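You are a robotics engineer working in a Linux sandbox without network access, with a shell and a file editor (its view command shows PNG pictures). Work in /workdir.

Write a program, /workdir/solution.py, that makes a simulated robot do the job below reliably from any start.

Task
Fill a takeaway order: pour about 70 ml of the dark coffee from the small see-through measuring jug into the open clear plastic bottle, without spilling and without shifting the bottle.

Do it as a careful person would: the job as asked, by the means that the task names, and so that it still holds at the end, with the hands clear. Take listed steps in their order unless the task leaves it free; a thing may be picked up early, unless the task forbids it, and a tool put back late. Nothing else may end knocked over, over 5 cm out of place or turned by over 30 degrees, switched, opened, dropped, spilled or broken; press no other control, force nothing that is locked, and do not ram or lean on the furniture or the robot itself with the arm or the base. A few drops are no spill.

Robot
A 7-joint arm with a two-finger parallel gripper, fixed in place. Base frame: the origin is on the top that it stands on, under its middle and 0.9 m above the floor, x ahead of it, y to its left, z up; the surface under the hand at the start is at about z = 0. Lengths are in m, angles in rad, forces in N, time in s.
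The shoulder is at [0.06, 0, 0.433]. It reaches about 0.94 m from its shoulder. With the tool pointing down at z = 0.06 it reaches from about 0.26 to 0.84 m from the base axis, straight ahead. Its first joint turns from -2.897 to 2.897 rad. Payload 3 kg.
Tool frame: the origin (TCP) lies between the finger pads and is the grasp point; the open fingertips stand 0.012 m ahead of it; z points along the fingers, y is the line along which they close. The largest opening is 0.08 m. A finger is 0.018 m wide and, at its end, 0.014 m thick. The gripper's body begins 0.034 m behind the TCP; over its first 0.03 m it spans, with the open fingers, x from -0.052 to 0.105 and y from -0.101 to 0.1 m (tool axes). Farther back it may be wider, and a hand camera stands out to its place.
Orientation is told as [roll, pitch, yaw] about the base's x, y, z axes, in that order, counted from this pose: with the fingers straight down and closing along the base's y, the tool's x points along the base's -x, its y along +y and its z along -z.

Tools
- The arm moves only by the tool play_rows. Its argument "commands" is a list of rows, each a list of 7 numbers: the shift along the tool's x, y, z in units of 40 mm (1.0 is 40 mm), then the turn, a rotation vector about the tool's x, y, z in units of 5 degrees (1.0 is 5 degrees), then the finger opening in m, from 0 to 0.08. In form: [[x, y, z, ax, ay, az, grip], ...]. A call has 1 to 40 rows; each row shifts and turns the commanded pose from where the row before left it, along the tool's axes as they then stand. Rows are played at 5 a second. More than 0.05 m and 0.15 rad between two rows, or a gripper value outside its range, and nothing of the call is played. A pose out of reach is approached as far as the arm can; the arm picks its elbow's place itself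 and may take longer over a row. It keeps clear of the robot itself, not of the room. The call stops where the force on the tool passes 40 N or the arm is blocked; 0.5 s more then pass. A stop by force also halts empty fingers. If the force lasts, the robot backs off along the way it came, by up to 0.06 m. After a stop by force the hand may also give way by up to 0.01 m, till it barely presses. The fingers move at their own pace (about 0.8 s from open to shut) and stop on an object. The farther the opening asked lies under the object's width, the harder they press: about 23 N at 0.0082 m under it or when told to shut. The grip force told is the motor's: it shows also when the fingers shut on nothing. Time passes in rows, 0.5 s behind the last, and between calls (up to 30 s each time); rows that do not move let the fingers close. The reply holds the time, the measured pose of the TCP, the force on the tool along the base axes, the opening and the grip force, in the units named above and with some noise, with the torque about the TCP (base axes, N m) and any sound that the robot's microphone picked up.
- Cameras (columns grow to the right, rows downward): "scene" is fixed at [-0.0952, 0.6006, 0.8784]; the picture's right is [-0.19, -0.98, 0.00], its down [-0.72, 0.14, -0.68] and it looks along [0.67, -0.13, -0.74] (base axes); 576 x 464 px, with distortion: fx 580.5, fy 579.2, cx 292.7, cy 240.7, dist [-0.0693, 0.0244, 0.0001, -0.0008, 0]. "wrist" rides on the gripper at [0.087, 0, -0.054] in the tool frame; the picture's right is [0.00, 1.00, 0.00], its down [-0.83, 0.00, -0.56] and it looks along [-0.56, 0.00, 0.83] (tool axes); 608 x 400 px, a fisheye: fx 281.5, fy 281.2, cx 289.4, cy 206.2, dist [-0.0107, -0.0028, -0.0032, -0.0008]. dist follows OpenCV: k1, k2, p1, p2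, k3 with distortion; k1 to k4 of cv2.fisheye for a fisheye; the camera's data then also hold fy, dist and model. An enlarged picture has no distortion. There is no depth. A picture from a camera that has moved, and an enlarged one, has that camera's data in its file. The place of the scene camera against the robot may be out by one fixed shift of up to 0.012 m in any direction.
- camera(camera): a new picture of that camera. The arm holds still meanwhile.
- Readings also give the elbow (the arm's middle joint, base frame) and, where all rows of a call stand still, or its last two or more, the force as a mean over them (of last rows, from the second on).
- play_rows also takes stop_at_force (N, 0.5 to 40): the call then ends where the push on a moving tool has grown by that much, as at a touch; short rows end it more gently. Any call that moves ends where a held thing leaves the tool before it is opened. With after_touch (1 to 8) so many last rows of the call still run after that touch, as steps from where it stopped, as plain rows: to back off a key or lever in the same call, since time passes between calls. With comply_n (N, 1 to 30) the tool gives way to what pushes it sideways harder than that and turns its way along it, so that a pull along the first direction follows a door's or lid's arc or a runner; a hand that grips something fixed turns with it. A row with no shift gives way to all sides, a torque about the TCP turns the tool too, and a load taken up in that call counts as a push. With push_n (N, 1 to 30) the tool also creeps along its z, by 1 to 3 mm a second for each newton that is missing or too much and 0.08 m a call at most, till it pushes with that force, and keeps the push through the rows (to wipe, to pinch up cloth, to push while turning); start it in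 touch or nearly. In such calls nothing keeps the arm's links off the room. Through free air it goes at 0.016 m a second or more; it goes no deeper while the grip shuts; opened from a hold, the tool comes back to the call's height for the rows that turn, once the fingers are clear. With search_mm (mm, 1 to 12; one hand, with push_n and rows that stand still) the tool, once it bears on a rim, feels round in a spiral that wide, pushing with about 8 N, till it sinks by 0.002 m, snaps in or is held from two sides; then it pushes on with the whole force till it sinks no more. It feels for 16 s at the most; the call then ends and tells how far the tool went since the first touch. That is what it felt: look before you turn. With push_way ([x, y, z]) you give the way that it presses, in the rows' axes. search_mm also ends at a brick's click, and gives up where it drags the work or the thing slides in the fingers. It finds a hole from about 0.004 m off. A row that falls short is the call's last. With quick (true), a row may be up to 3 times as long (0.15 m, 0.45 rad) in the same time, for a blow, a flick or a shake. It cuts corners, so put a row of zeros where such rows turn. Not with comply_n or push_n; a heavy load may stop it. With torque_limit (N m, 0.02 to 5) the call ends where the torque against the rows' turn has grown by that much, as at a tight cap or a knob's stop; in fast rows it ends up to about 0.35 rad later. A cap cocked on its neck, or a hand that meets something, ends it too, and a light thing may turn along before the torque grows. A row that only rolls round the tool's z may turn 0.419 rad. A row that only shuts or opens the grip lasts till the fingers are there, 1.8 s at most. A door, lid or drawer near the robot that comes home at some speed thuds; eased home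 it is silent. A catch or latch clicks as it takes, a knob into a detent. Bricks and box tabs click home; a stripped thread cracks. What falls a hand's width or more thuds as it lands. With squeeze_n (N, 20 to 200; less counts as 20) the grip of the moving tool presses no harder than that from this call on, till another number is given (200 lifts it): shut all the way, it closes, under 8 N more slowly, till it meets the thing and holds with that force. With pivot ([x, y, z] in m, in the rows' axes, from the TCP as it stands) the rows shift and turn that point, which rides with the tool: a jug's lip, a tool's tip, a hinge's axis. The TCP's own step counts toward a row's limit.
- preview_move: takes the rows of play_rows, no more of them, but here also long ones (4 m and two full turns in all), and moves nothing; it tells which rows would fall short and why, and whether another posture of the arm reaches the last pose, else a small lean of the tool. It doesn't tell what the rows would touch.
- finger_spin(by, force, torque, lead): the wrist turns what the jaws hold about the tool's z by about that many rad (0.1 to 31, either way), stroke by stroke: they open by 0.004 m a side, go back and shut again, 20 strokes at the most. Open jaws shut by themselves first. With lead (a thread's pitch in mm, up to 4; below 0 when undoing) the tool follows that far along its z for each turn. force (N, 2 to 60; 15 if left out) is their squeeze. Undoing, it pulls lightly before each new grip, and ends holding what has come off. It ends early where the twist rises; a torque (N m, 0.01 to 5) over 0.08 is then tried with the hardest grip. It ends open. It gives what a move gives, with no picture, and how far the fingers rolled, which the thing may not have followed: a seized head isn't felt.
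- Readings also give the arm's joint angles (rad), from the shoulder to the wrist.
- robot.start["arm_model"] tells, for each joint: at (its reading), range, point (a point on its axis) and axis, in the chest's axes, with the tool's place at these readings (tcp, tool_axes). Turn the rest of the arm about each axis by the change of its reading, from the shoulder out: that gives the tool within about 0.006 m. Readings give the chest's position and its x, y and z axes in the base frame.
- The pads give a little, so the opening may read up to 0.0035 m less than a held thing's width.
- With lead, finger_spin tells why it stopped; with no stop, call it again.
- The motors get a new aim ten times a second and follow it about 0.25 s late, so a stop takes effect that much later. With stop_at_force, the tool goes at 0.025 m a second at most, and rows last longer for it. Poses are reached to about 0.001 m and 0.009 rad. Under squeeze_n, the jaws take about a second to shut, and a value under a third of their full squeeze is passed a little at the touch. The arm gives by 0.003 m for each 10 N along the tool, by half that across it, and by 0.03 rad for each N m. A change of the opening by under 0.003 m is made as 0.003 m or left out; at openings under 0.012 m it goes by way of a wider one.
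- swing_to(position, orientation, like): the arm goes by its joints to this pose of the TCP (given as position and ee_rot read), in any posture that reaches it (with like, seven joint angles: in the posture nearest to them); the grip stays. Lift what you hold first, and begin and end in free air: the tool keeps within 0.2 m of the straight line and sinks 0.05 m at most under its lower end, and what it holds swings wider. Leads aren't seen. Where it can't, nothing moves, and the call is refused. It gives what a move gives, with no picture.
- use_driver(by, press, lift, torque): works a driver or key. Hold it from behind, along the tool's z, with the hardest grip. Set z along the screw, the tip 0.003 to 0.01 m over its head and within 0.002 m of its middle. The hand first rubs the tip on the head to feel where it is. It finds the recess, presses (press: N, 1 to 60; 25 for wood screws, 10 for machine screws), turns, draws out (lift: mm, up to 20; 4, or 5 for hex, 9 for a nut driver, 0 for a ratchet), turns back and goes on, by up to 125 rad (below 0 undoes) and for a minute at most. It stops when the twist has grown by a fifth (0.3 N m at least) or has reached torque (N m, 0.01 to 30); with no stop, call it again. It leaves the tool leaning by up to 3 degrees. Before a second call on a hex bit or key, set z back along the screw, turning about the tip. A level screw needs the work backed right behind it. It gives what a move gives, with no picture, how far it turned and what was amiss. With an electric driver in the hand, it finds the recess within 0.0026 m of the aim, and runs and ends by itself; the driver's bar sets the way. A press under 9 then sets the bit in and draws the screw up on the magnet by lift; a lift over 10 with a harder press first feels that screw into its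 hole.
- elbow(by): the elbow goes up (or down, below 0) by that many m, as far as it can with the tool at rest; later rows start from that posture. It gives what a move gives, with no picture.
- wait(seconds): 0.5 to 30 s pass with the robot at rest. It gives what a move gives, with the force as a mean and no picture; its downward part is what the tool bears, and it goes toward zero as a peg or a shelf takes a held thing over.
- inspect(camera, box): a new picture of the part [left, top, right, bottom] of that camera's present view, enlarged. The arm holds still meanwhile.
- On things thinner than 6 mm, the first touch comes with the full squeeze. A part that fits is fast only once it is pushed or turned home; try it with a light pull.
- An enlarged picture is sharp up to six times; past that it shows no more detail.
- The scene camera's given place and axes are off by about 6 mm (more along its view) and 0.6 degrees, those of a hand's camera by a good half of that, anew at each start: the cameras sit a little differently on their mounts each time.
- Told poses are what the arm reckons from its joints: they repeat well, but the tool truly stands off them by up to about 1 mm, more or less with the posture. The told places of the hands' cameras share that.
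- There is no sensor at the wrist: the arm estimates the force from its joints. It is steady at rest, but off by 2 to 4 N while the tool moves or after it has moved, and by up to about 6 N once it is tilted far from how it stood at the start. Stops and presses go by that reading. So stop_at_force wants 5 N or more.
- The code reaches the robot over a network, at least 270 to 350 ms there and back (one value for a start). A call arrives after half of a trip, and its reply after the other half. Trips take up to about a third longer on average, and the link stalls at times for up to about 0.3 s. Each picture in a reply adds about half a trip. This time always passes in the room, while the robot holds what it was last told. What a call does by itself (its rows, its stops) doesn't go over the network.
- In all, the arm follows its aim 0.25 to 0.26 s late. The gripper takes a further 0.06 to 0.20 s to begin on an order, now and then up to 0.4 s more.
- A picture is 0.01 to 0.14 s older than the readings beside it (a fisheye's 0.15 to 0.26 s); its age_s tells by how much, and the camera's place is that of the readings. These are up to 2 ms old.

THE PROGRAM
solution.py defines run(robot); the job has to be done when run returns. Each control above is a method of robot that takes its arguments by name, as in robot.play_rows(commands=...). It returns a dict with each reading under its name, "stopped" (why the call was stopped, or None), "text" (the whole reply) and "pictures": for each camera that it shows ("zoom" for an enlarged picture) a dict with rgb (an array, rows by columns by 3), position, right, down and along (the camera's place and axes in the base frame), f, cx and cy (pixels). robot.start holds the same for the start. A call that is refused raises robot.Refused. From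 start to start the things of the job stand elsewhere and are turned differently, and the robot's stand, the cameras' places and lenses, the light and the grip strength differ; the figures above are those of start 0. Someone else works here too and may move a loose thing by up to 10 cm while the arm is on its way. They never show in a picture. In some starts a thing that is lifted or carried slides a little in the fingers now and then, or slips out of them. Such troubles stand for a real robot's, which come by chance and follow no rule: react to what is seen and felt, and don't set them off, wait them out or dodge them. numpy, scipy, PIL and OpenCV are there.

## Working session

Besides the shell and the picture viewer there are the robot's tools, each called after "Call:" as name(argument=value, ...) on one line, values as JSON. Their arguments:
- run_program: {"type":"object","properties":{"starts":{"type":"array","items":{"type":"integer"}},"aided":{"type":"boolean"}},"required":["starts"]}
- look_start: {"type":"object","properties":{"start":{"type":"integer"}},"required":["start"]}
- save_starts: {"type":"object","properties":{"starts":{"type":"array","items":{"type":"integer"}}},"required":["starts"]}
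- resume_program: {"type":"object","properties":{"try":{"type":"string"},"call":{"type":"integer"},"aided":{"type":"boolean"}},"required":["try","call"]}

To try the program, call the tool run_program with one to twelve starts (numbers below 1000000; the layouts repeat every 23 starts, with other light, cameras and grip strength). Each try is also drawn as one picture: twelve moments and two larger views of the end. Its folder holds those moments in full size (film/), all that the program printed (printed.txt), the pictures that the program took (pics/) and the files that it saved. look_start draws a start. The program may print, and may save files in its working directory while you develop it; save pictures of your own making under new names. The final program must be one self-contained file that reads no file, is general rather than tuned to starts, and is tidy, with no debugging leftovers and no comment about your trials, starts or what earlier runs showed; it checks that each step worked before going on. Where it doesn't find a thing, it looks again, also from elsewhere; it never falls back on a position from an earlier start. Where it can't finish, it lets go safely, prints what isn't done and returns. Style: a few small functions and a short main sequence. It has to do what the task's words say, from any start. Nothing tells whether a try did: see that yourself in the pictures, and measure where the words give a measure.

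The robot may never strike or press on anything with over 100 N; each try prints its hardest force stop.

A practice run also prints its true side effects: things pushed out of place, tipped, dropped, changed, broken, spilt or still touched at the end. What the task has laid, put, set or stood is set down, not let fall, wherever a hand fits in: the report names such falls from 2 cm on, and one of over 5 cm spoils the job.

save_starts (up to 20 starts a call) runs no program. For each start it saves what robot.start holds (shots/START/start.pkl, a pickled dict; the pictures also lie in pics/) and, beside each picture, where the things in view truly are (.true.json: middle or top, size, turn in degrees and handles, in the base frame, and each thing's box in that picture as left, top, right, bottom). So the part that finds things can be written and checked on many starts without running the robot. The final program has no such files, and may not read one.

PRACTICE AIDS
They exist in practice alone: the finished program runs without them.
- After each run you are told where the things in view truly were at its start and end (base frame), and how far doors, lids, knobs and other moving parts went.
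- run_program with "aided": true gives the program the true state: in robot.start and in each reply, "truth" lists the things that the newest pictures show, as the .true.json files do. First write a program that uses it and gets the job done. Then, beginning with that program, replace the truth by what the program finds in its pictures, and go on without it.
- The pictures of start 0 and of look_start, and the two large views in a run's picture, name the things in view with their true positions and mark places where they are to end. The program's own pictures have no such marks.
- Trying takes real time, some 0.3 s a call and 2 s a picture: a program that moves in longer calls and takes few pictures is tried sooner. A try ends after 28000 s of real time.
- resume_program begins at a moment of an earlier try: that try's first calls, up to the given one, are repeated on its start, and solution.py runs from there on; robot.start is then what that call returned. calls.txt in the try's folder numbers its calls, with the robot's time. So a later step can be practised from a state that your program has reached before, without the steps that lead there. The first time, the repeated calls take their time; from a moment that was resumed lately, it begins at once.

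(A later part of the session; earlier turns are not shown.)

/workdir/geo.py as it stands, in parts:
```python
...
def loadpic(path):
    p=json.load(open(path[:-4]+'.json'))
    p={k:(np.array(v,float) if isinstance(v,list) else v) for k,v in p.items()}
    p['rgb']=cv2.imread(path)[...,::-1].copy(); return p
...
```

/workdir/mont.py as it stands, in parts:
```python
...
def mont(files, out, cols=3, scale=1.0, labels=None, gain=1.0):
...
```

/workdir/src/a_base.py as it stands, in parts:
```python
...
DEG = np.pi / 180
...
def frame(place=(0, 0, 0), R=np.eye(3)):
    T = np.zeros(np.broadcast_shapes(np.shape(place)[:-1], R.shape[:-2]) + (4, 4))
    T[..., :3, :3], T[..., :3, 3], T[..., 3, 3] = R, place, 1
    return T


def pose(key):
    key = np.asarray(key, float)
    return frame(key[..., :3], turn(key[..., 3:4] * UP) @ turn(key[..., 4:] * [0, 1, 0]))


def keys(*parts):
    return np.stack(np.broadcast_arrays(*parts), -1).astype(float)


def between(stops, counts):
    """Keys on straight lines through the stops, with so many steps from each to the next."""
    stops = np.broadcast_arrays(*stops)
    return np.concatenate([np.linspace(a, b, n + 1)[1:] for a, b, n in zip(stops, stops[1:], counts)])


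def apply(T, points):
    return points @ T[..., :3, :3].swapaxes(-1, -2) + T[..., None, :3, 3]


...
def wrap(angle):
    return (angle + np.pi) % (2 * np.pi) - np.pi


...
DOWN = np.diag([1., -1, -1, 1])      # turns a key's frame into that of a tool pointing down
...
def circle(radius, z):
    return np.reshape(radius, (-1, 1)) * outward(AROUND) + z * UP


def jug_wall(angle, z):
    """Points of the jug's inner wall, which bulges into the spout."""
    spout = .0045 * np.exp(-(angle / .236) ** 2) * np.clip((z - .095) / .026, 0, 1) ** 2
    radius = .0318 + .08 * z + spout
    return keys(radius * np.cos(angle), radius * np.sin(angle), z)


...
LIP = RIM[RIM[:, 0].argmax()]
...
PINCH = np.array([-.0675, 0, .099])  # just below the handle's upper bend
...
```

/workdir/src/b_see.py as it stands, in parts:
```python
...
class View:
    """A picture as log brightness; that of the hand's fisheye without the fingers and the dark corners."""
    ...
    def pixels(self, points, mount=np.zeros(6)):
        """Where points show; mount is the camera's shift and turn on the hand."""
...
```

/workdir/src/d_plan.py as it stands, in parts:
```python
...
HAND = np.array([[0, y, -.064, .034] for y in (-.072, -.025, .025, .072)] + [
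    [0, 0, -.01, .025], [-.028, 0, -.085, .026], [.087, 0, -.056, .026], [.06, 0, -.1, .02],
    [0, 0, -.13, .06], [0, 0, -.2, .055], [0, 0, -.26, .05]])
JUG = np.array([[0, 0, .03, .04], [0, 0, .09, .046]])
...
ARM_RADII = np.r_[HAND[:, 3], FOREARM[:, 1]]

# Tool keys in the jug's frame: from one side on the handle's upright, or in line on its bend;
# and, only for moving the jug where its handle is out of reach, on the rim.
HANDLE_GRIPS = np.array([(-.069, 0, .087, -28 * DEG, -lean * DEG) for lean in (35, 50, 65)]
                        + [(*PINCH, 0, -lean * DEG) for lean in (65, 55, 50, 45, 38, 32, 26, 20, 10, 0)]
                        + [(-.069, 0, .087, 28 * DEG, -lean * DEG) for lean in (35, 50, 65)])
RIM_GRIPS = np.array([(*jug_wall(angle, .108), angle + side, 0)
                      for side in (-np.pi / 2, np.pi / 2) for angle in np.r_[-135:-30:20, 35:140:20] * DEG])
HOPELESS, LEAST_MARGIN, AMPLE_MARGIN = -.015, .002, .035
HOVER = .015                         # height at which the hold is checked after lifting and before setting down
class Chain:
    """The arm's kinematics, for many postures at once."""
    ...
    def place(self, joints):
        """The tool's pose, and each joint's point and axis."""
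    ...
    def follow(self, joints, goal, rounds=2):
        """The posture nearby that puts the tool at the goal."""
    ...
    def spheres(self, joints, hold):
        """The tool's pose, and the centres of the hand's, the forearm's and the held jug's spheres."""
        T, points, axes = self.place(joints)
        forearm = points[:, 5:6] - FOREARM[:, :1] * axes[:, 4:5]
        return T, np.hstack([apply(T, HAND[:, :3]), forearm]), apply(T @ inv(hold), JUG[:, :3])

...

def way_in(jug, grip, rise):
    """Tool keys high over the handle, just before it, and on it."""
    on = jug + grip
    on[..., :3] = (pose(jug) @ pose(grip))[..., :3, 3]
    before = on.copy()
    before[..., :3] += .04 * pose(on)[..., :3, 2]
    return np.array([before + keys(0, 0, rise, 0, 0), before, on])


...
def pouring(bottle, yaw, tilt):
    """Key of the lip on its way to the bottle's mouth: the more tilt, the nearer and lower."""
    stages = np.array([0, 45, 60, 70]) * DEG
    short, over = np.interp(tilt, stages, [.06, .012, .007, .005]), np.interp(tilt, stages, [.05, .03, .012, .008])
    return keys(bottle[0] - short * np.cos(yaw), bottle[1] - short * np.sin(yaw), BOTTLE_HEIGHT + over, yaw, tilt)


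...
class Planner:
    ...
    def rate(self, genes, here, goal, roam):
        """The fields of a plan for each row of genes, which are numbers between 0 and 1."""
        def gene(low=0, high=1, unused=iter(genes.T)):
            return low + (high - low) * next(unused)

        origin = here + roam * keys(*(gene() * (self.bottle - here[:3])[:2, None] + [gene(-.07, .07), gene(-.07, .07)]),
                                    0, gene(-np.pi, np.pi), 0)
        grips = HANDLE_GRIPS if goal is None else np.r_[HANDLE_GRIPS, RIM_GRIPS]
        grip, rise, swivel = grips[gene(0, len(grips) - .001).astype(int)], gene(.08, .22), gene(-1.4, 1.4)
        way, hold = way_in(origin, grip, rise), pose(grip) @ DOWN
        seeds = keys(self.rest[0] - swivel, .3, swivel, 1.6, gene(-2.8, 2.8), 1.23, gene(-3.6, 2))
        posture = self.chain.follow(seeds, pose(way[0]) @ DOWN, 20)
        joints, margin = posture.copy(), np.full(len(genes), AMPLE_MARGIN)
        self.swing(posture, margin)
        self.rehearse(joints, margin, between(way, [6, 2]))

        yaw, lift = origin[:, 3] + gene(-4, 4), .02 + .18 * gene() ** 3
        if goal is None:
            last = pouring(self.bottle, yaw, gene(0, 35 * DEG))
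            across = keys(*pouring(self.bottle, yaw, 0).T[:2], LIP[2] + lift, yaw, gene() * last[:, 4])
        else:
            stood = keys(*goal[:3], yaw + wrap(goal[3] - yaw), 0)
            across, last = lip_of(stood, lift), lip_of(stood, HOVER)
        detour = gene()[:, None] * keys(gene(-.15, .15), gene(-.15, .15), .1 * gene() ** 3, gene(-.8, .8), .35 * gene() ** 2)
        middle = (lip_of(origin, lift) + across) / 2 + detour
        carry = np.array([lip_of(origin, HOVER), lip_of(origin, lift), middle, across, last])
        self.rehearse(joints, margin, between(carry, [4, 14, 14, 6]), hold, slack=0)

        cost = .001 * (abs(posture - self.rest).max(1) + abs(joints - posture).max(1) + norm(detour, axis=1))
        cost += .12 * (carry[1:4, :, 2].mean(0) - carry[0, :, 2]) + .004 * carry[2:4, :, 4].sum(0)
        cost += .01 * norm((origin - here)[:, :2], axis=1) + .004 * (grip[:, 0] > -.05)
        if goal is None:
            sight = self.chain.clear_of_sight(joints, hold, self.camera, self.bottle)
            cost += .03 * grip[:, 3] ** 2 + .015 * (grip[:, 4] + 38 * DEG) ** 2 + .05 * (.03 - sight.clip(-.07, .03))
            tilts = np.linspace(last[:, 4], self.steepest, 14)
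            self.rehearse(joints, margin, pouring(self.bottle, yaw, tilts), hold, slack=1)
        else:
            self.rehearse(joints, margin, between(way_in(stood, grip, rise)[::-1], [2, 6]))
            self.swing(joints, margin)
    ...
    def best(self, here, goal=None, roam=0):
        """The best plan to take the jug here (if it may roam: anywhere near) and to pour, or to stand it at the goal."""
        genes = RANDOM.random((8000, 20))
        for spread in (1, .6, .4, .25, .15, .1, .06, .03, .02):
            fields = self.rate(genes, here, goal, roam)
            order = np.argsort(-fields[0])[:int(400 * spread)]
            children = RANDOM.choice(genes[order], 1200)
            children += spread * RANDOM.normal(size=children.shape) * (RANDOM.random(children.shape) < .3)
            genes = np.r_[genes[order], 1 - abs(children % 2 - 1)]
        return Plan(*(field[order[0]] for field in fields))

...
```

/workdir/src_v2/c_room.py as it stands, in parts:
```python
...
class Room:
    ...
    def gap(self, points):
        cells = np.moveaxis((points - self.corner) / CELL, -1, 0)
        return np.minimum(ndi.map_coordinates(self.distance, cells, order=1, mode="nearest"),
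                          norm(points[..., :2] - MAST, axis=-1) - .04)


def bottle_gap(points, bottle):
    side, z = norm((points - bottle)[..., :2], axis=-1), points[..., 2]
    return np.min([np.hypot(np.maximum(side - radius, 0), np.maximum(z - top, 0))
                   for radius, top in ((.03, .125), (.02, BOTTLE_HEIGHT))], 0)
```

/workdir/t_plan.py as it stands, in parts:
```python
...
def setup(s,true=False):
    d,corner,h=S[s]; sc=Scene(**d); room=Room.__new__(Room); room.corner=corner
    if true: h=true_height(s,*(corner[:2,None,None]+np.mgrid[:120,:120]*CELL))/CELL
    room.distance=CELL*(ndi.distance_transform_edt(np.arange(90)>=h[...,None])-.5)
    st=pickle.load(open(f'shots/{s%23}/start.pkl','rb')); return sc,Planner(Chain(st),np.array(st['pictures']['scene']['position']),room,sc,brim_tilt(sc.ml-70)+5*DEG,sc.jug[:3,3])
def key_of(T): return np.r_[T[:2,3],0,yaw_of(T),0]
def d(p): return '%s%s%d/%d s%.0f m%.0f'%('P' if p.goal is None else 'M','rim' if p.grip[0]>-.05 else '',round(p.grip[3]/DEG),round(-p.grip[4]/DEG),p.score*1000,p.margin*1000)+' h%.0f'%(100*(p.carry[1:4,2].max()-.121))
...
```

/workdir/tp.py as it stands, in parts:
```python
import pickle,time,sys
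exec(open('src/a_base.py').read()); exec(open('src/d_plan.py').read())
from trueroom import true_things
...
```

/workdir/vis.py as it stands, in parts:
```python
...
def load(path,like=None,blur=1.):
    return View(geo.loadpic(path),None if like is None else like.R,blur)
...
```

```bash
cd /workdir && cat > t_why.py <<'E'
from t_plan import *
NAMES=['h-3','h-1','h+1','h+3','fing','back','cam','cam2','w13','w20','w26','f0','f10','f20','f35']
def why(pl,p,top=4):
    hold=pose(p.grip)@DOWN; way=way_in(p.origin,p.grip,p.rise); j=p.posture[None].copy(); rows=[]
    steps=[('in',pose(k)@DOWN) for k in between(way,[6,2])]+[('carry%d'%i,pose(k)@frame(-LIP)@hold) for i,k in enumerate(between(p.carry,[4,14,14,6]))]
    if p.goal is None: steps+=[('tilt%.0f'%(k[4]/DEG),pose(k)@frame(-LIP)@hold) for k in pouring(pl.bottle,p.carry[-1,3],np.linspace(p.carry[-1,4],pl.steepest,14))]
    best={}
    for name,G in steps:
        j=pl.chain.follow(j,G[None],3); T,arm,jug=pl.chain.spheres(j,hold)
        c={n+':room':(g,a) for n,g,a in zip(NAMES,pl.room.gap(arm)[0]-ARM_RADII,arm[0])}; c.update({n+':bot':(g,a) for n,g,a in zip(NAMES,bottle_gap(arm,pl.bottle)[0]-ARM_RADII,arm[0])}); c.update({n+':floor':(g,a) for n,g,a in zip(NAMES,arm[0,:,2]-ARM_RADII,arm[0])})
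        c.update({'j%d'%(i+1):(.12*min(q-lo,hi-q)-.005,q) for i,(q,lo,hi) in enumerate(zip(j[0],*pl.chain.range))}); c['stretch']=(.12*(j[0,3]-.55)-.005,j[0,3]); c['j6max']=(.12*(2.6-j[0,5])-.005,j[0,5])
        if name!='in': c.update({'jug%d'%i:(g+.005,a) for i,(g,a) in enumerate(zip(pl.room.gap(jug)[0]-JUG[:,3],jug[0]))})
        for k,v in c.items():
            if k not in best or v[0]<best[k][0]: best[k]=(v[0],name,v[1])
    return ' ; '.join('%s %.0f %s %s'%(k,v[0]*1000,v[1],np.round(v[2],2)) for k,v in sorted(best.items(),key=lambda kv:kv[1][0])[:top])
if __name__=='__main__':
  for s in sorted(S):
    if str(s%23) not in sys.argv[1:]: continue
    sc,pl=setup(s,bool(os.environ.get('TRUE'))); here=key_of(sc.jug); print(s%23,'bottle',sc.bottle[:2],'jug',here[:2],round(here[3]/DEG),'steep',round(pl.steepest/DEG))
    p=pl.best(here); print('  ',d(p),'yaw %.0f'%(wrap(p.carry[-1,3])/DEG),why(pl,p))
    l=pl.best(here,roam=1); print('  ',d(l),'yaw %.0f'%(wrap(l.carry[-1,3])/DEG),why(pl,l))
    f=pl.best(here,l.origin); print('  ',d(f),why(pl,f),flush=True)
E
export OMP_NUM_THREADS=1; (python t_why.py 0 6 7 10 > o1.txt 2>&1 & python t_why.py 14 20 22 > o2.txt 2>&1; wait); cat o1.txt o2.txt
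```

```text
0 bottle [0.516 0.649] jug [0.416 0.777] -3 steep 79
   P28/50 s8 m25 h2 yaw -23 fing:room 25 in [0.34 0.78 0.09] ; h-3:room 30 in [0.27 0.82 0.13] ; h-1:room 33 in [0.29 0.78 0.13] ; j2 36 in 1.39
   P0/65 s12 m26 h2 yaw -17 stretch 26 tilt79 0.81 ; h-3:room 30 in [0.27 0.8  0.13] ; j2 36 in 1.39 ; cam:room 51 tilt79 [0.56 0.63 0.32]
   M28/50 s17 m25 h2 fing:room 25 in [0.34 0.78 0.09] ; f35:room 27 in [0.17 0.39 0.47] ; h-3:room 30 in [0.27 0.82 0.13] ; h-1:room 33 in [0.29 0.78 0.13]
6 bottle [0.45  0.771] jug [0.36  0.628] 5 steep 79
   P28/65 s-9 m9 h2 yaw 22 stretch 8 tilt79 0.66 ; h-3:room 9 tilt79 [0.39 0.78 0.37] ; jug0 10 carry29 [0.35 0.72 0.05] ; jug1 24 carry35 [0.35 0.73 0.16]
   P28/65 s-11 m9 h4 yaw 23 stretch 6 tilt79 0.64 ; h-3:room 9 tilt79 [0.39 0.78 0.37] ; jug0 10 carry17 [0.33 0.7  0.07] ; fing:room 19 in [0.26 0.7  0.09]
   M28/50 s16 m25 h2 jug0 24 carry37 [0.33 0.67 0.05] ; fing:room 31 carry37 [0.26 0.7  0.11] ; j6 32 in -0.27 ; j2 35 in 1.4
7 bottle [0.728 0.443] jug [0.628 0.21 ] -5 steep 75
   P-28/35 s-88 m-11 h3 yaw 88 h+3:room -11 in [0.49 0.17 0.14] ; f10:room -8 carry23 [0.51 0.12 0.41] ; f0:room -7 carry10 [0.49 0.17 0.33] ; f20:room 3 carry31 [0.52 0.07 0.47]
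   P0/65 s17 m35 h2 yaw -14 stretch 38 tilt75 0.91 ; h-3:bot 73 in [0.61 0.37 0.13] ; fing:floor 78 in [0.57 0.28 0.1 ] ; j2 80 tilt75 1.02
   Mrim225/0 s17 m35 h2 cam:room 41 in [0.54 0.18 0.16] ; f0:room 47 in [0.51 0.23 0.31] ; f10:room 47 in [0.47 0.22 0.42] ; f20:room 70 in [0.42 0.21 0.49]
10 bottle [0.145 0.693] jug [0.414 0.465] 2 steep 76
   P-28/50 s-220 m-25 h2 yaw -116 f35:room -82 carry27 [0.22 0.33 0.36] ; w13:bot -60 carry31 [0.13 0.66 0.1 ] ; stretch -48 tilt35 0.19 ; w20:bot -46 carry33 [0.17 0.72 0.13]
   P0/32 s19 m35 h2 yaw 166 f20:room 35 in [0.29 0.46 0.43] ; f10:room 46 in [0.37 0.51 0.4 ] ; f35:room 49 in [0.19 0.39 0.52] ; j2 51 tilt76 1.26
   Mrim25/0 s-93 m-12 h2 f10:room -12 in [0.26 0.44 0.39] ; cam:room -5 carry30 [0.32 0.43 0.18] ; h+3:room -1 in [0.43 0.44 0.17] ; f0:room 11 in [0.31 0.47 0.32]
14 bottle [0.441 0.715] jug [0.179 0.583] 65 steep 77
   P-28/65 s3 m20 h2 yaw 66 f10:room 20 carry21 [0.17 0.41 0.37] ; stretch 22 tilt77 0.77 ; f20:room 36 carry27 [0.19 0.39 0.47] ; j5 36 carry31 -2.52
   P-28/65 s4 m26 h2 yaw 68 stretch 25 tilt77 0.8 ; f10:room 26 carry31 [0.28 0.41 0.41] ; jug0 45 carry15 [0.32 0.62 0.06] ; w20:room 47 tilt77 [0.36 0.73 0.46]
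   M-28/35 s21 m35 h2 j6 46 carry6 -0.15 ; f0:room 46 in [0.12 0.4  0.4 ] ; f10:room 54 in [0.08 0.37 0.47] ; j1 58 in 2.34
20 bottle [0.193 0.802] jug [0.166 0.503] 119 steep 78
   P0/10 s-120 m-16 h2 yaw 130 stretch -49 tilt49 0.18 ; j7 -5 tilt49 2.08 ; jug0 -4 carry32 [0.26 0.72 0.07] ; f35:room -1 in [-0.09  0.25  0.67]
   P28/35 s12 m34 h2 yaw 8 stretch 35 tilt78 0.89 ; f35:room 42 in [-0.1   0.31  0.66] ; j1 56 in 2.36 ; j2 57 carry31 1.21
   Mrim205/0 s15 m35 h2 f10:room 37 in [0.08 0.37 0.43] ; cam:room 37 carry5 [0.19 0.41 0.18] ; f0:room 37 in [0.11 0.39 0.43] ; j4 63 in 2.47
22 bottle [0.593 0.584] jug [0.188 0.529] -143 steep 78
   P0/45 s-106 m-15 h2 yaw 21 w26:room -55 tilt72 [0.65 0.54 0.61] ; stretch -50 tilt78 0.18 ; w20:room -44 tilt72 [0.63 0.54 0.55] ; cam:room -31 tilt72 [0.67 0.57 0.39]
   P28/65 s-19 m2 h2 yaw -36 jug1 2 carry31 [0.51 0.65 0.11] ; cam:room 2 tilt78 [0.62 0.56 0.32] ; jug0 5 tilt28 [0.5  0.65 0.15] ; h-3:room 16 carry28 [0.37 0.76 0.14]
   M0/10 s21 m35 h2 f20:room 52 in [0.24 0.4  0.49] ; f10:room 52 carry3 [0.24 0.45 0.42] ; fing:floor 84 in [0.24 0.57 0.11] ; j2 106 carry16 0.8
```

```bash
cd /workdir && python - <<'E'
p='src/d_plan.py'; s=open(p).read()
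a=s.index("# Tool keys in the jug's frame"); b=s.index("HOPELESS, LEAST")
s=s[:a]+s[b:]
s=s.replace('''def way_in(''','''def handle_grip(side, lean):
    """Tool keys in the jug's frame: in line on the handle's bend or, from far enough aside, on its upright."""
    return np.where(abs(side[:, None]) < 20 * DEG, keys(*PINCH, 0, -lean), keys(-.069, 0, .087, side, -lean.clip(35 * DEG)))


def rim_grip(place, facing, lean):
    """Tool keys in the jug's frame, on the rim to either side (place -1 to 1) between spout and handle."""
    angle = (35 * np.sign(place) + 110 * place) * DEG
    return keys(*jug_wall(angle, .108).T, angle + np.sign(facing) * np.pi / 2, lean)


def way_in(''')
s=s.replace('''        grips = HANDLE_GRIPS if goal is None else np.r_[HANDLE_GRIPS, RIM_GRIPS]
        grip, rise, swivel = grips[gene(0, len(grips) - .001).astype(int)], gene(.08, .22), gene(-1.4, 1.4)
''','''        by_rim = (gene() > .4) & (goal is not None)         # only for moving the jug, where its handle is hard to reach
        grip = np.where(by_rim[:, None], rim_grip(gene(-1, 1), gene(-1, 1), gene(-.4, .4)),
                        handle_grip(gene(-.9, .9), gene(-.05, 1.25).clip(0)))
        rise, swivel = gene(.08, .22), gene(-1.4, 1.4)
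''')
s=s.replace(".004 * (grip[:, 0] > -.05)","by_rim * (.004 + .01 * abs(grip[:, 4]))")
s=s.replace("LIP[2] + lift, yaw, gene() * last[:, 4])","LIP[2] + lift + .08 * gene() ** 3, yaw, gene() * last[:, 4])")
s=s.replace("RANDOM.random((8000, 20))","RANDOM.random((8000, 26))")
open(p,'w').write(s)
E
export OMP_NUM_THREADS=1; (python t_why.py 6 10 10 14 > o1.txt 2>&1 & python t_why.py 20 22 0 > o2.txt 2>&1; wait); cat o1.txt o2.txt
```

```text
6 bottle [0.45  0.771] jug [0.36  0.628] 5 steep 79
   P29/71 s-4 m17 h5 yaw 24 h-3:room 17 tilt79 [0.38 0.78 0.37] ; jug0 21 carry27 [0.34 0.71 0.09] ; f20:room 22 in [0.18 0.4  0.42] ; f10:room 25 in [0.16 0.42 0.43]
   P25/71 s-2 m17 h6 yaw 27 h-3:room 16 tilt79 [0.38 0.78 0.37] ; j5 18 carry31 -2.67 ; stretch 30 tilt79 0.84 ; jug1 31 carry35 [0.36 0.72 0.18]
   M0/47 s21 m35 h2 h-3:room 46 carry32 [0.26 0.74 0.16] ; jug0 55 carry37 [0.35 0.64 0.05] ; fing:room 56 carry37 [0.28 0.66 0.12] ; jug1 64 carry37 [0.35 0.64 0.11]
10 bottle [0.145 0.693] jug [0.414 0.465] 2 steep 76
   P-52/52 s-16 m13 h3 yaw 75 h+3:room 13 in [0.26 0.45 0.13] ; jug0 16 carry0 [0.41 0.47 0.05] ; f10:room 19 in [0.18 0.48 0.35] ; jug1 20 carry0 [0.41 0.47 0.11]
   P0/25 s18 m35 h2 yaw -178 f20:room 40 in [0.29 0.46 0.44] ; stretch 40 carry31 0.93 ; j1 46 tilt76 2.44 ; f35:room 50 carry31 [0.16 0.39 0.51]
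   M-50/35 s-28 m-2 h6 f0:room -2 in [0.22 0.48 0.28] ; f10:room 3 in [0.16 0.45 0.35] ; h+3:room 3 in [0.27 0.44 0.14] ; cam:room 10 in [0.37 0.43 0.18]
14 bottle [0.441 0.715] jug [0.179 0.583] 65 steep 77
   P0/69 s6 m15 h2 yaw 30 j5 15 in -2.7 ; jug0 18 carry25 [0.31 0.65 0.05] ; h-3:room 25 tilt77 [0.37 0.76 0.35] ; jug1 25 carry25 [0.31 0.65 0.11]
   P0/72 s12 m31 h2 yaw 35 f20:room 32 carry24 [0.2  0.4  0.44] ; jug0 32 carry21 [0.33 0.64 0.05] ; h-3:room 35 tilt77 [0.36 0.75 0.35] ; f10:room 36 carry37 [0.2  0.43 0.42]
   M-51/35 s21 m35 h2 f10:room 66 carry3 [0.07 0.41 0.4 ] ; fing:floor 70 in [0.15 0.52 0.1 ] ; j4 78 in 2.34 ; jug1 85 carry37 [0.24 0.58 0.11]
0 bottle [0.516 0.649] jug [0.416 0.777] -3 steep 79
   P22/49 s11 m24 h2 yaw -21 h-3:room 24 in [0.28 0.83 0.13] ; fing:room 24 in [0.34 0.78 0.09] ; w26:room 30 tilt79 [0.56 0.55 0.49] ; j2 32 in 1.42
   P0/68 s14 m35 h3 yaw 1 stretch 34 tilt79 0.88 ; h-3:room 37 in [0.29 0.76 0.12] ; cam:room 50 tilt79 [0.56 0.65 0.32] ; j2 52 in 1.25
   M40/39 s17 m27 h2 fing:room 27 in [0.34 0.78 0.09] ; f35:room 27 in [0.19 0.39 0.48] ; f20:room 29 carry31 [0.24 0.45 0.43] ; h-3:room 37 in [0.27 0.81 0.14]
20 bottle [0.193 0.802] jug [0.166 0.503] 119 steep 78
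   P0/18 s-116 m-16 h2 yaw 134 stretch -49 tilt50 0.18 ; f0:room -13 in [0.15 0.35 0.43] ; w26:room -12 in [0.24 0.36 0.38] ; jug0 -11 carry32 [0.27 0.72 0.07]
   P20/48 s16 m35 h3 yaw 20 stretch 37 tilt78 0.9 ; j2 62 tilt78 1.17 ; fing:floor 69 in [0.11 0.53 0.09] ; f35:room 69 tilt78 [0.24 0.34 0.55]
   Mrim168/0 s16 m35 h2 f10:room 39 in [0.08 0.38 0.43] ; cam:room 43 in [0.15 0.41 0.16] ; f0:room 54 in [0.1  0.41 0.41] ; j4 70 in 2.41
22 bottle [0.593 0.584] jug [0.188 0.529] -143 steep 78
   P-43/63 s-29 m13 h14 yaw 60 cam:room 15 tilt78 [0.6  0.62 0.31] ; f0:room 15 carry33 [0.4  0.36 0.43] ; f10:room 18 carry30 [0.3  0.34 0.51] ; h+3:room 26 carry31 [0.48 0.35 0.31]
   P-27/71 s-9 m10 h3 yaw 39 cam:room 10 tilt78 [0.61 0.61 0.33] ; f10:room 10 carry37 [0.24 0.41 0.41] ; f20:room 33 carry31 [0.17 0.41 0.42] ; h+3:room 43 tilt78 [0.57 0.52 0.37]
   M0/25 s20 m35 h2 f20:room 74 in [0.24 0.43 0.48] ; w26:room 78 carry9 [0.26 0.72 0.35] ; j2 80 carry14 1.02 ; stretch 80 carry14 1.26
```

```bash
cd /workdir && ls runs/023_start73/film runs/024_start201/film | tr '\n' ' '; cat > v_arm.py <<'E'
from lib import *
FORE=np.array([[0,0,.055],[0,.06,.062],[.07,.085,.045],[.13,.075,.045],[.19,.035,.06],[.25,0,.065],[.34,0,.07]])
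def go(d,s,sign):
    L=pickle.load(open(d+'/log.pkl','rb')); C=[e[2] for e in L if e[0]=='call' and 'joint angles' in e[2]]; T=np.array([c['time_s'] for c in C])
    st=pickle.load(open(f'shots/{s%23}/start.pkl','rb')); ch=Chain(st); pic=geo.loadpic(d+'/pics/000_scene.png'); out=[]
    for f in sorted(glob.glob(d+'/film/*')):
        t=float(''.join(c for c in f.split('_')[-1].rsplit('.',1)[0] if c in '0123456789.') or -1); i=abs(T-t).argmin()
        if abs(T[i]-t)>.6 or C[i]['position'][2]>.4: continue
        im=cv2.imread(f)[...,::-1].copy(); im=(255*(im/255)**.7).astype(np.uint8); v=View(pic); k=im.shape[1]/576
        Tt,P,A=ch.place(np.array([C[i]['joint angles']])); c=np.r_[P[0,5]-FORE[:,:1]*A[0,4]+sign*FORE[:,1:2]*A[0,5],apply(Tt[0],HAND[:,:3])]
        for n,(p,r) in enumerate(zip(c,np.r_[FORE[:,2],HAND[:,3]])):
            u=v.pixels(p); z=(p-v.place)@v.axes[2]; cv2.circle(im,tuple(int(a*k) for a in u),int(k*pic['f']*r/z),(255,0,0) if n<len(FORE) else (0,255,0),1)
        out.append(im)
    return out
ims=go('runs/023_start73',73,-1)+go('runs/024_start201',201,-1)+go('runs/024_start200',200,-1); print(len(ims))
mont(ims[:12],'viz/a.png',4,scale=.8)
E
python v_arm.py
```

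```text
runs/023_start73/film: 00_0s.png 01_13s.png 02_38s.png 03_49s.png 04_61s.png 05_83s.png 06_94s.png 07_115s.png 08_129s.png 09_146s.png 10_172s.png 11_188s.png  runs/024_start201/film: 00_0s.png 01_18s.png 02_44s.png 03_66s.png 04_89s.png 05_108s.png 06_137s.png 07_162s.png 08_194s.png 09_230s.png 10_288s.png 11_327s.png 17
```

```bash
cd /workdir; ls; wc -l src/*; cat mk.sh
```

```text
F.pkl
H.pkl
IN.pkl
R.pkl
R2.pkl
S.pkl
VV.pkl
X.pkl
__pycache__
core.py
data.py
data2.py
det.py
det2.py
dev.py
devlib.py
exp.py
find.py
fit.py
geo.py
jugm.py
kin.py
lay.py
lib.py
meas.py
mk.sh
mont.py
o1.txt
o2.txt
pics
plan0.py
plan1.py
room.py
rs.py
rs2.py
rs3.py
runs
shape0.npy
shape0.py
shots
showlog.py
solution.py
src
src_v1
src_v2
start0
summ.py
t1.py
t_hand.py
t_hard.py
t_held.py
t_held2.py
t_held3.py
t_hook.py
t_in.py
t_in2.py
t_neck.py
t_plan.py
t_see.py
t_see2.py
t_sight.py
t_stage.py
t_tab.py
t_why.py
tp.py
tp2.py
tp3.py
tp4.py
tp5.py
trueroom.py
v_arm.py
v_bot.py
v_held.py
v_lay.py
v_n.py
vis.py
viz
x1.py
x_guard.py
x_lift.py
x_log.py
x_model.py
x_nopour.py
  119 src/a_base.py
  184 src/b_see.py
   75 src/c_room.py
  223 src/d_plan.py
   80 src/e_arm.py
  204 src/f_job.py
   31 src/g_run.py
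  916 total
#!/bin/bash
cd /workdir; cat src/[a-g]_*.py "$@" > solution.py; python -m py_compile solution.py && wc -l solution.py
```

```bash
cd /workdir; cat src/a_base.py src/b_see.py
```

```text
"""Pour about 70 ml of coffee from the measuring jug into the bottle, and put the jug back.

Poses are 4 x 4 frames. A key is the short form (x, y, z, yaw, tilt) of a pose, whose yaw
may run past a full turn. The jug's frame stands under its middle, with x towards the spout.
"""
from contextlib import suppress
from dataclasses import dataclass, replace

import cv2
import numpy as np
from numpy.linalg import inv, norm
from scipy import ndimage as ndi
from scipy.optimize import least_squares
from scipy.spatial.transform import Rotation
from scipy.stats import qmc

DEG = np.pi / 180
UP = np.array([0, 0, 1.])
SHOULDER = np.array([.06, 0, 0])
RANDOM = np.random.default_rng(0)


class Trouble(Exception):
    """A step did not work out."""


# ---------------------------------------------------------------- frames

def turn(vector):
    vector = np.asarray(vector, float)
    return Rotation.from_rotvec(vector.reshape(-1, 3)).as_matrix().reshape(*vector.shape, 3)


def rotvec(R):
    return Rotation.from_matrix(R.reshape(-1, 3, 3)).as_rotvec().reshape(R.shape[:-1])


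def frame(place=(0, 0, 0), R=np.eye(3)):
    T = np.zeros(np.broadcast_shapes(np.shape(place)[:-1], R.shape[:-2]) + (4, 4))
    T[..., :3, :3], T[..., :3, 3], T[..., 3, 3] = R, place, 1
    return T


def pose(key):
    key = np.asarray(key, float)
    return frame(key[..., :3], turn(key[..., 3:4] * UP) @ turn(key[..., 4:] * [0, 1, 0]))


def keys(*parts):
    return np.stack(np.broadcast_arrays(*parts), -1).astype(float)


def between(stops, counts):
    """Keys on straight lines through the stops, with so many steps from each to the next."""
    stops = np.broadcast_arrays(*stops)
    return np.concatenate([np.linspace(a, b, n + 1)[1:] for a, b, n in zip(stops, stops[1:], counts)])


def apply(T, points):
    return points @ T[..., :3, :3].swapaxes(-1, -2) + T[..., None, :3, 3]


def apart(a, b, distance, angle):
    """Whether two poses differ by more than the distance or the angle."""
    return norm((a - b)[:3, 3]) > distance or norm(rotvec(a[:3, :3].T @ b[:3, :3])) > angle


def wrap(angle):
    return (angle + np.pi) % (2 * np.pi) - np.pi


def outward(angle):
    return keys(np.cos(angle), np.sin(angle), 0)


def bearing(place):
    return np.arctan2(place[1], place[0] - SHOULDER[0])


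DOWN = np.diag([1., -1, -1, 1])      # turns a key's frame into that of a tool pointing down
LEVEL = np.diag([-1., 1, -1])        # the tool's axes when ee_rot reads zero

# ---------------------------------------------------------------- shapes of the things

AROUND = np.arange(-180, 180, 3) * DEG
JUG_HEIGHT, BOTTLE_HEIGHT = .1212, .168


def circle(radius, z):
    return np.reshape(radius, (-1, 1)) * outward(AROUND) + z * UP


def jug_wall(angle, z):
    """Points of the jug's inner wall, which bulges into the spout."""
    spout = .0045 * np.exp(-(angle / .236) ** 2) * np.clip((z - .095) / .026, 0, 1) ** 2
    radius = .0318 + .08 * z + spout
    return keys(radius * np.cos(angle), radius * np.sin(angle), z)


RIM = jug_wall(AROUND, JUG_HEIGHT) + circle(.0013, 0)
LIP = RIM[RIM[:, 0].argmax()]
HANDLE = between([(-.047, 0, .113), (-.058, 0, .113), (-.065, 0, .110), (-.0685, 0, .103),
                  (-.0695, 0, .075), (-.068, 0, .06), (-.0645, 0, .04)], [5, 3, 3, 12, 7, 9])
NECK = circle(.0183, .152)           # the ring below the bottle's mouth
PINCH = np.array([-.0675, 0, .099])  # just below the handle's upper bend

_box = qmc.Halton(3, scramble=False).random(60000) * [.1, .1, .119] - [.05, .05, -.002]
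INSIDE = _box[norm(_box[:, :2], axis=1) < norm(jug_wall(np.arctan2(_box[:, 1], _box[:, 0]), _box[:, 2])[:, :2], axis=1)]
ML_PER_POINT = 1190 / 60000


def pool(up, level):
    """Outline of the coffee's surface in the jug's frame, where up is against gravity."""
    z = np.linspace(.002, JUG_HEIGHT, 40)
    heights = np.maximum.accumulate(jug_wall(AROUND[:, None], z) @ up, axis=1)
    edge = jug_wall(AROUND, np.array([np.interp(level, height, z) for height in heights]))
    deepest = jug_wall(np.arctan2(-up[1], -up[0]), z[0])
    share = (level - deepest @ up) / np.maximum((edge - deepest) @ up, 1e-9)
    return deepest + (edge - deepest) * np.minimum(share, 1)[:, None]


# ---------------------------------------------------------------- seeing

class View:
    """A picture as log brightness; that of the hand's fisheye without the fingers and the dark corners."""

    def __init__(self, picture, tool=np.eye(4)):
        self.picture, self.tool, self.place = picture, tool, np.array(picture["position"])
        self.axes = Rotation.from_matrix([picture["right"], picture["down"], picture["along"]]).as_matrix()
        self.fisheye = picture.get("model") == "fisheye"
        self.image = np.log(self.blurred(.8 if self.fisheye else 1.2) + 12)
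        if self.fisheye:
            row, column = np.indices(self.image.shape[:2])
            side = abs(column - picture["cx"])
            hand = row > np.where((side > 55) & (side < 200), 283, 345)
            self.image[hand | (np.hypot(side, row - picture["cy"]) > 295)] = np.nan

    def blurred(self, sigma):
        return cv2.GaussianBlur(self.picture["rgb"].astype(np.float32), (0, 0), sigma)

    def pixels(self, points, mount=np.zeros(6)):
        """Where points show; mount is the camera's shift and turn on the hand."""
        picture, R = self.picture, self.tool[:3, :3]
        ray = (points - self.place - R @ mount[:3]) @ (self.axes @ turn(-R @ mount[3:])).T
        side = norm(ray[..., :2], axis=-1) + 1e-9
        angle = np.minimum(np.arctan2(side, ray[..., 2]), 1.4)
        far = angle * np.polyval([*picture["dist"][::-1], 1], angle ** 2) if self.fisheye else np.tan(angle)
        focal = [picture["f"], picture.get("fy", picture["f"])]
        return ray[..., :2] * (far / side)[..., None] * focal + [picture["cx"], picture["cy"]]

    def sample(self, pixels, image=None):
        grid = pixels.reshape(-1, pixels.shape[-2], 2).astype(np.float32)
        values = cv2.remap(self.image if image is None else image, grid, None, cv2.INTER_LINEAR, borderValue=[np.nan] * 4)
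        return values.reshape(*pixels.shape[:-1], -1)


FINE = .0025
COUNTER = np.dstack(np.meshgrid(*[np.arange(-.4, 1.05, FINE)] * 2, [0], indexing="ij"))


def cues(view):
    """How much each place on the counter looks like the jug's top and foot, and the bottle's neck and body."""
    def layer(z, weights):
        return view.sample(view.pixels(COUNTER + z * UP)) @ np.float32(weights)

    def ring(image, radius):
        shifts = radius / FINE * outward(np.arange(16) * np.pi / 8)
        return np.array([cv2.warpAffine(image, np.float32([[1, 0, a], [0, 1, b]]), image.shape, borderValue=np.nan)
                         for a, b, _ in shifts])

    def milky(z, inner, outer, full):
        blue = layer(z, [-1, 0, 1])
        return np.clip((ring(blue, inner) - ring(blue, outer)) / full, -1, 1).mean(0)

    grey = layer(NECK[0, 2], [1 / 3] * 3)
    neck = np.clip((np.minimum(ring(grey, .0123), ring(grey, .0243)) - ring(grey, .0183)) / .1, -.3, 1).mean(0)
    body = (milky(.04, .022, .038, .06) + milky(.1, .022, .038, .06)) / 2
    maps = np.stack([milky(JUG_HEIGHT, .04, .05, .05), milky(.03, .028, .046, .08), neck, body])
    return np.where(np.isnan(maps), maps, ndi.maximum_filter(np.nan_to_num(maps, nan=-9), (1, 2, 2)))


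def likeliest(all_cues):
    """The places most like jug and bottle, and how much so."""
    mean = np.maximum(np.nansum(all_cues, 0) / np.maximum(np.isfinite(all_cues).sum(0), 2.5), 0)
    maps = np.sqrt(mean[::2] * mean[1::2]).reshape(2, -1)
    return COUNTER.reshape(-1, 3)[maps.argmax(1)], maps.max(1)


@dataclass
class Scene:
    jug: np.ndarray                  # pose
    bottle: np.ndarray               # place
    mount: np.ndarray                # how the hand's camera sits off its told place
    level: float = 0                 # the coffee's surface over the jug's origin

    @property
    def ml(self):
        return ML_PER_POINT * np.sum(INSIDE @ self.jug[2, :3] < self.level)

    def with_jug(self, jug):
        """The scene with the jug in another pose, holding as much."""
        return replace(self, jug=jug, level=np.sort(INSIDE @ jug[2, :3])[min(int(self.ml / ML_PER_POINT), len(INSIDE) - 1)])

    def outline(self, part):
        """The middle line of a part."""
        if part == "neck":
            return NECK + self.bottle
        if part == "coffee":
            return apply(self.jug, pool(self.jug[2, :3], self.level))
        return apply(self.jug, RIM if part == "rim" else HANDLE)


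# Each part's half width, how its colour differs from what is beside it, and how much any other change counts.
MILKY, DARK = np.array([-1.5, 0, 1.5]), np.array([-1., 0, 0])
LOOKS = dict(rim=(.0011, MILKY, .4), handle=(.0047, MILKY, 0), neck=(.0016, DARK, .1), coffee=(0, DARK, .1))
STEP = .0002


def edge_strength(scene, view, part, offsets):
    """A part's pixels, their shift per metre across its line, and how well each offset of each fits the edges seen."""
    points = scene.outline(part)
    pixels = view.pixels(points, scene.mount)
    across = np.gradient(pixels, axis=0)[:, None, ::-1] * [-1, 1]
    across /= norm(across, axis=-1, keepdims=True) + 1e-9
    shift = across * view.picture["f"] / norm(points - view.place, axis=1)[:, None, None]
    strength = np.isfinite(view.sample(pixels)[:, :1])
    half, colour, other = LOOKS[part]
    for side in (-1 if half else 1, 1):
        at = pixels[:, None] + (offsets[:, None] + side * half) * shift
        step = np.nan_to_num(view.sample(at + across) - view.sample(at - across))
        step = ndi.uniform_filter1d(step, 7, axis=0, mode="nearest")
        step = np.maximum(-side * step @ colour, 0) + other * norm(step, axis=-1)
        strength = strength * np.sqrt((step + .002) / (step + .08))
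    return pixels, shift[:, 0], strength


def consensus(strength, offsets, slopes, free):
    """The change of the free quantities that brings most points onto edges, out of many that fit a few drawn at random."""
    middle, (count, size) = len(offsets) // 2, slopes.shape
    odds = (strength * (strength == ndi.maximum_filter1d(strength, 5))) ** 4 + 1e-9
    odds *= odds.max(1, keepdims=True) ** .5 / odds.sum(1, keepdims=True)
    point, column = np.divmod(RANDOM.choice(odds.size, (1500, size + 1), p=odds.ravel() / odds.sum()), len(offsets))
    A = slopes[point] / .0007
    aims = A.swapaxes(1, 2) @ offsets[column][..., None] / .0007 - free[:, None]
    changes = np.r_[[0 * free], np.linalg.solve(A.swapaxes(1, 2) @ A + np.eye(size), aims)[..., 0]]
    nearby = np.pad(ndi.maximum_filter1d(strength, 1 + 2 * (middle // 25))[:, 1:-1], ((0, 0), (1, 1)))
    reached = (np.rint(changes @ slopes.T / STEP).astype(int) + middle).clip(0, 2 * middle)
    return changes[(nearby[np.arange(count), reached].sum(1) - .1 * norm(free + changes, axis=1) ** 2).argmax()]


def peaks(strength, offsets, near):
    """The exact offset and the strength of each point's best edge close to the given offsets."""
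    peak = np.where(abs(offsets - near[:, None]) < .0012, strength, 0).argmax(1).clip(1, len(offsets) - 2)
    left, top, right = (strength[np.arange(len(peak)), peak + k] for k in (-1, 0, 1))
    return offsets[peak] + STEP * np.clip((left - right) / (2 * (left - 2 * top + right) - 1e-9), -1, 1), top


def refit(scene, sights, reaches, jug=(0,) * 6, level=0, bottle=0, mount=0, about=np.eye(4)):
    """The scene moved onto the edges of the (view, part) sights, and each sight's edge strength.

    The named arguments tell how far each quantity may be off; jug shifts and turns in the frame about.
    """
    spread = np.r_[jug, level, bottle, bottle, mount * np.repeat([.003, .005], 3)]
    basis = np.diag(spread)[spread > 0]

    def moved(free):
        by = free @ basis
        return Scene(scene.jug @ about @ frame(by[:3], turn(by[3:6])) @ inv(about),
                     scene.bottle + [*by[7:9], 0], scene.mount + by[9:], scene.level + by[6])

    def crossed(free):
        now = moved(free)
        places = np.concatenate([view.pixels(now.outline(part), now.mount) for view, part in sights])
        return ((places - pixels) * shifts).sum(1) / (shifts ** 2 + 1e-9).sum(1)

    def misfit(free):
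        miss = (crossed(free) - found) * np.sqrt(weights) / .0004
        return np.r_[miss / (1 + miss ** 2) ** .25, free]

    free = np.zeros(len(basis))
    for reach in reaches:
        offsets = STEP * np.arange(-int(reach / STEP) - 8, int(reach / STEP) + 9)
        profiles = [edge_strength(moved(free), view, part, offsets) for view, part in sights]
        pixels, shifts, strength = map(np.concatenate, zip(*profiles))
        slopes = np.transpose([crossed(free + .02 * axis) / .02 for axis in np.eye(len(free))])
        change = consensus(strength, offsets, slopes, free)
        found, weights = peaks(strength, offsets, slopes @ change)
        free = least_squares(misfit, free + change, max_nfev=8).x
    fits = [edge_strength(moved(free), view, part, np.zeros(1))[2] for view, part in sights]
    return moved(free), np.array([fit.sum() / max(np.count_nonzero(fit), 30) for fit in fits])


def measure(jug, bottle, jug_views, bottle_views):
    """The exact scene, from rough places and enlarged views of each."""
    sights = [(view, part) for view in jug_views for part in ("rim", "coffee")] + [(view, "neck") for view in bottle_views]
    scene = Scene(frame(jug), bottle, np.zeros(6), .025)
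    scene, _ = refit(scene, sights[:4], (.015, .006, .003), jug=(.02, .02, 0, 0, 0, 0), level=.015, mount=1)
    scene, _ = refit(scene, sights[4:], (.015, .006), bottle=.02, mount=.3)
    turned = [replace(scene, jug=scene.jug @ frame(R=turn(yaw * UP))) for yaw in np.arange(0, 360, 1.5) * DEG]
    scene = max(turned, key=lambda one: sum(
        edge_strength(one, view, "handle", np.array([-.0007, 0, .0007]))[2].mean(0).max() for view in jug_views))
    return refit(scene, sights + [(view, "handle") for view in jug_views], (.003, .001),
                 jug=(.02, .02, 0, 0, 0, .1), level=.01, bottle=.02, mount=.7)
```

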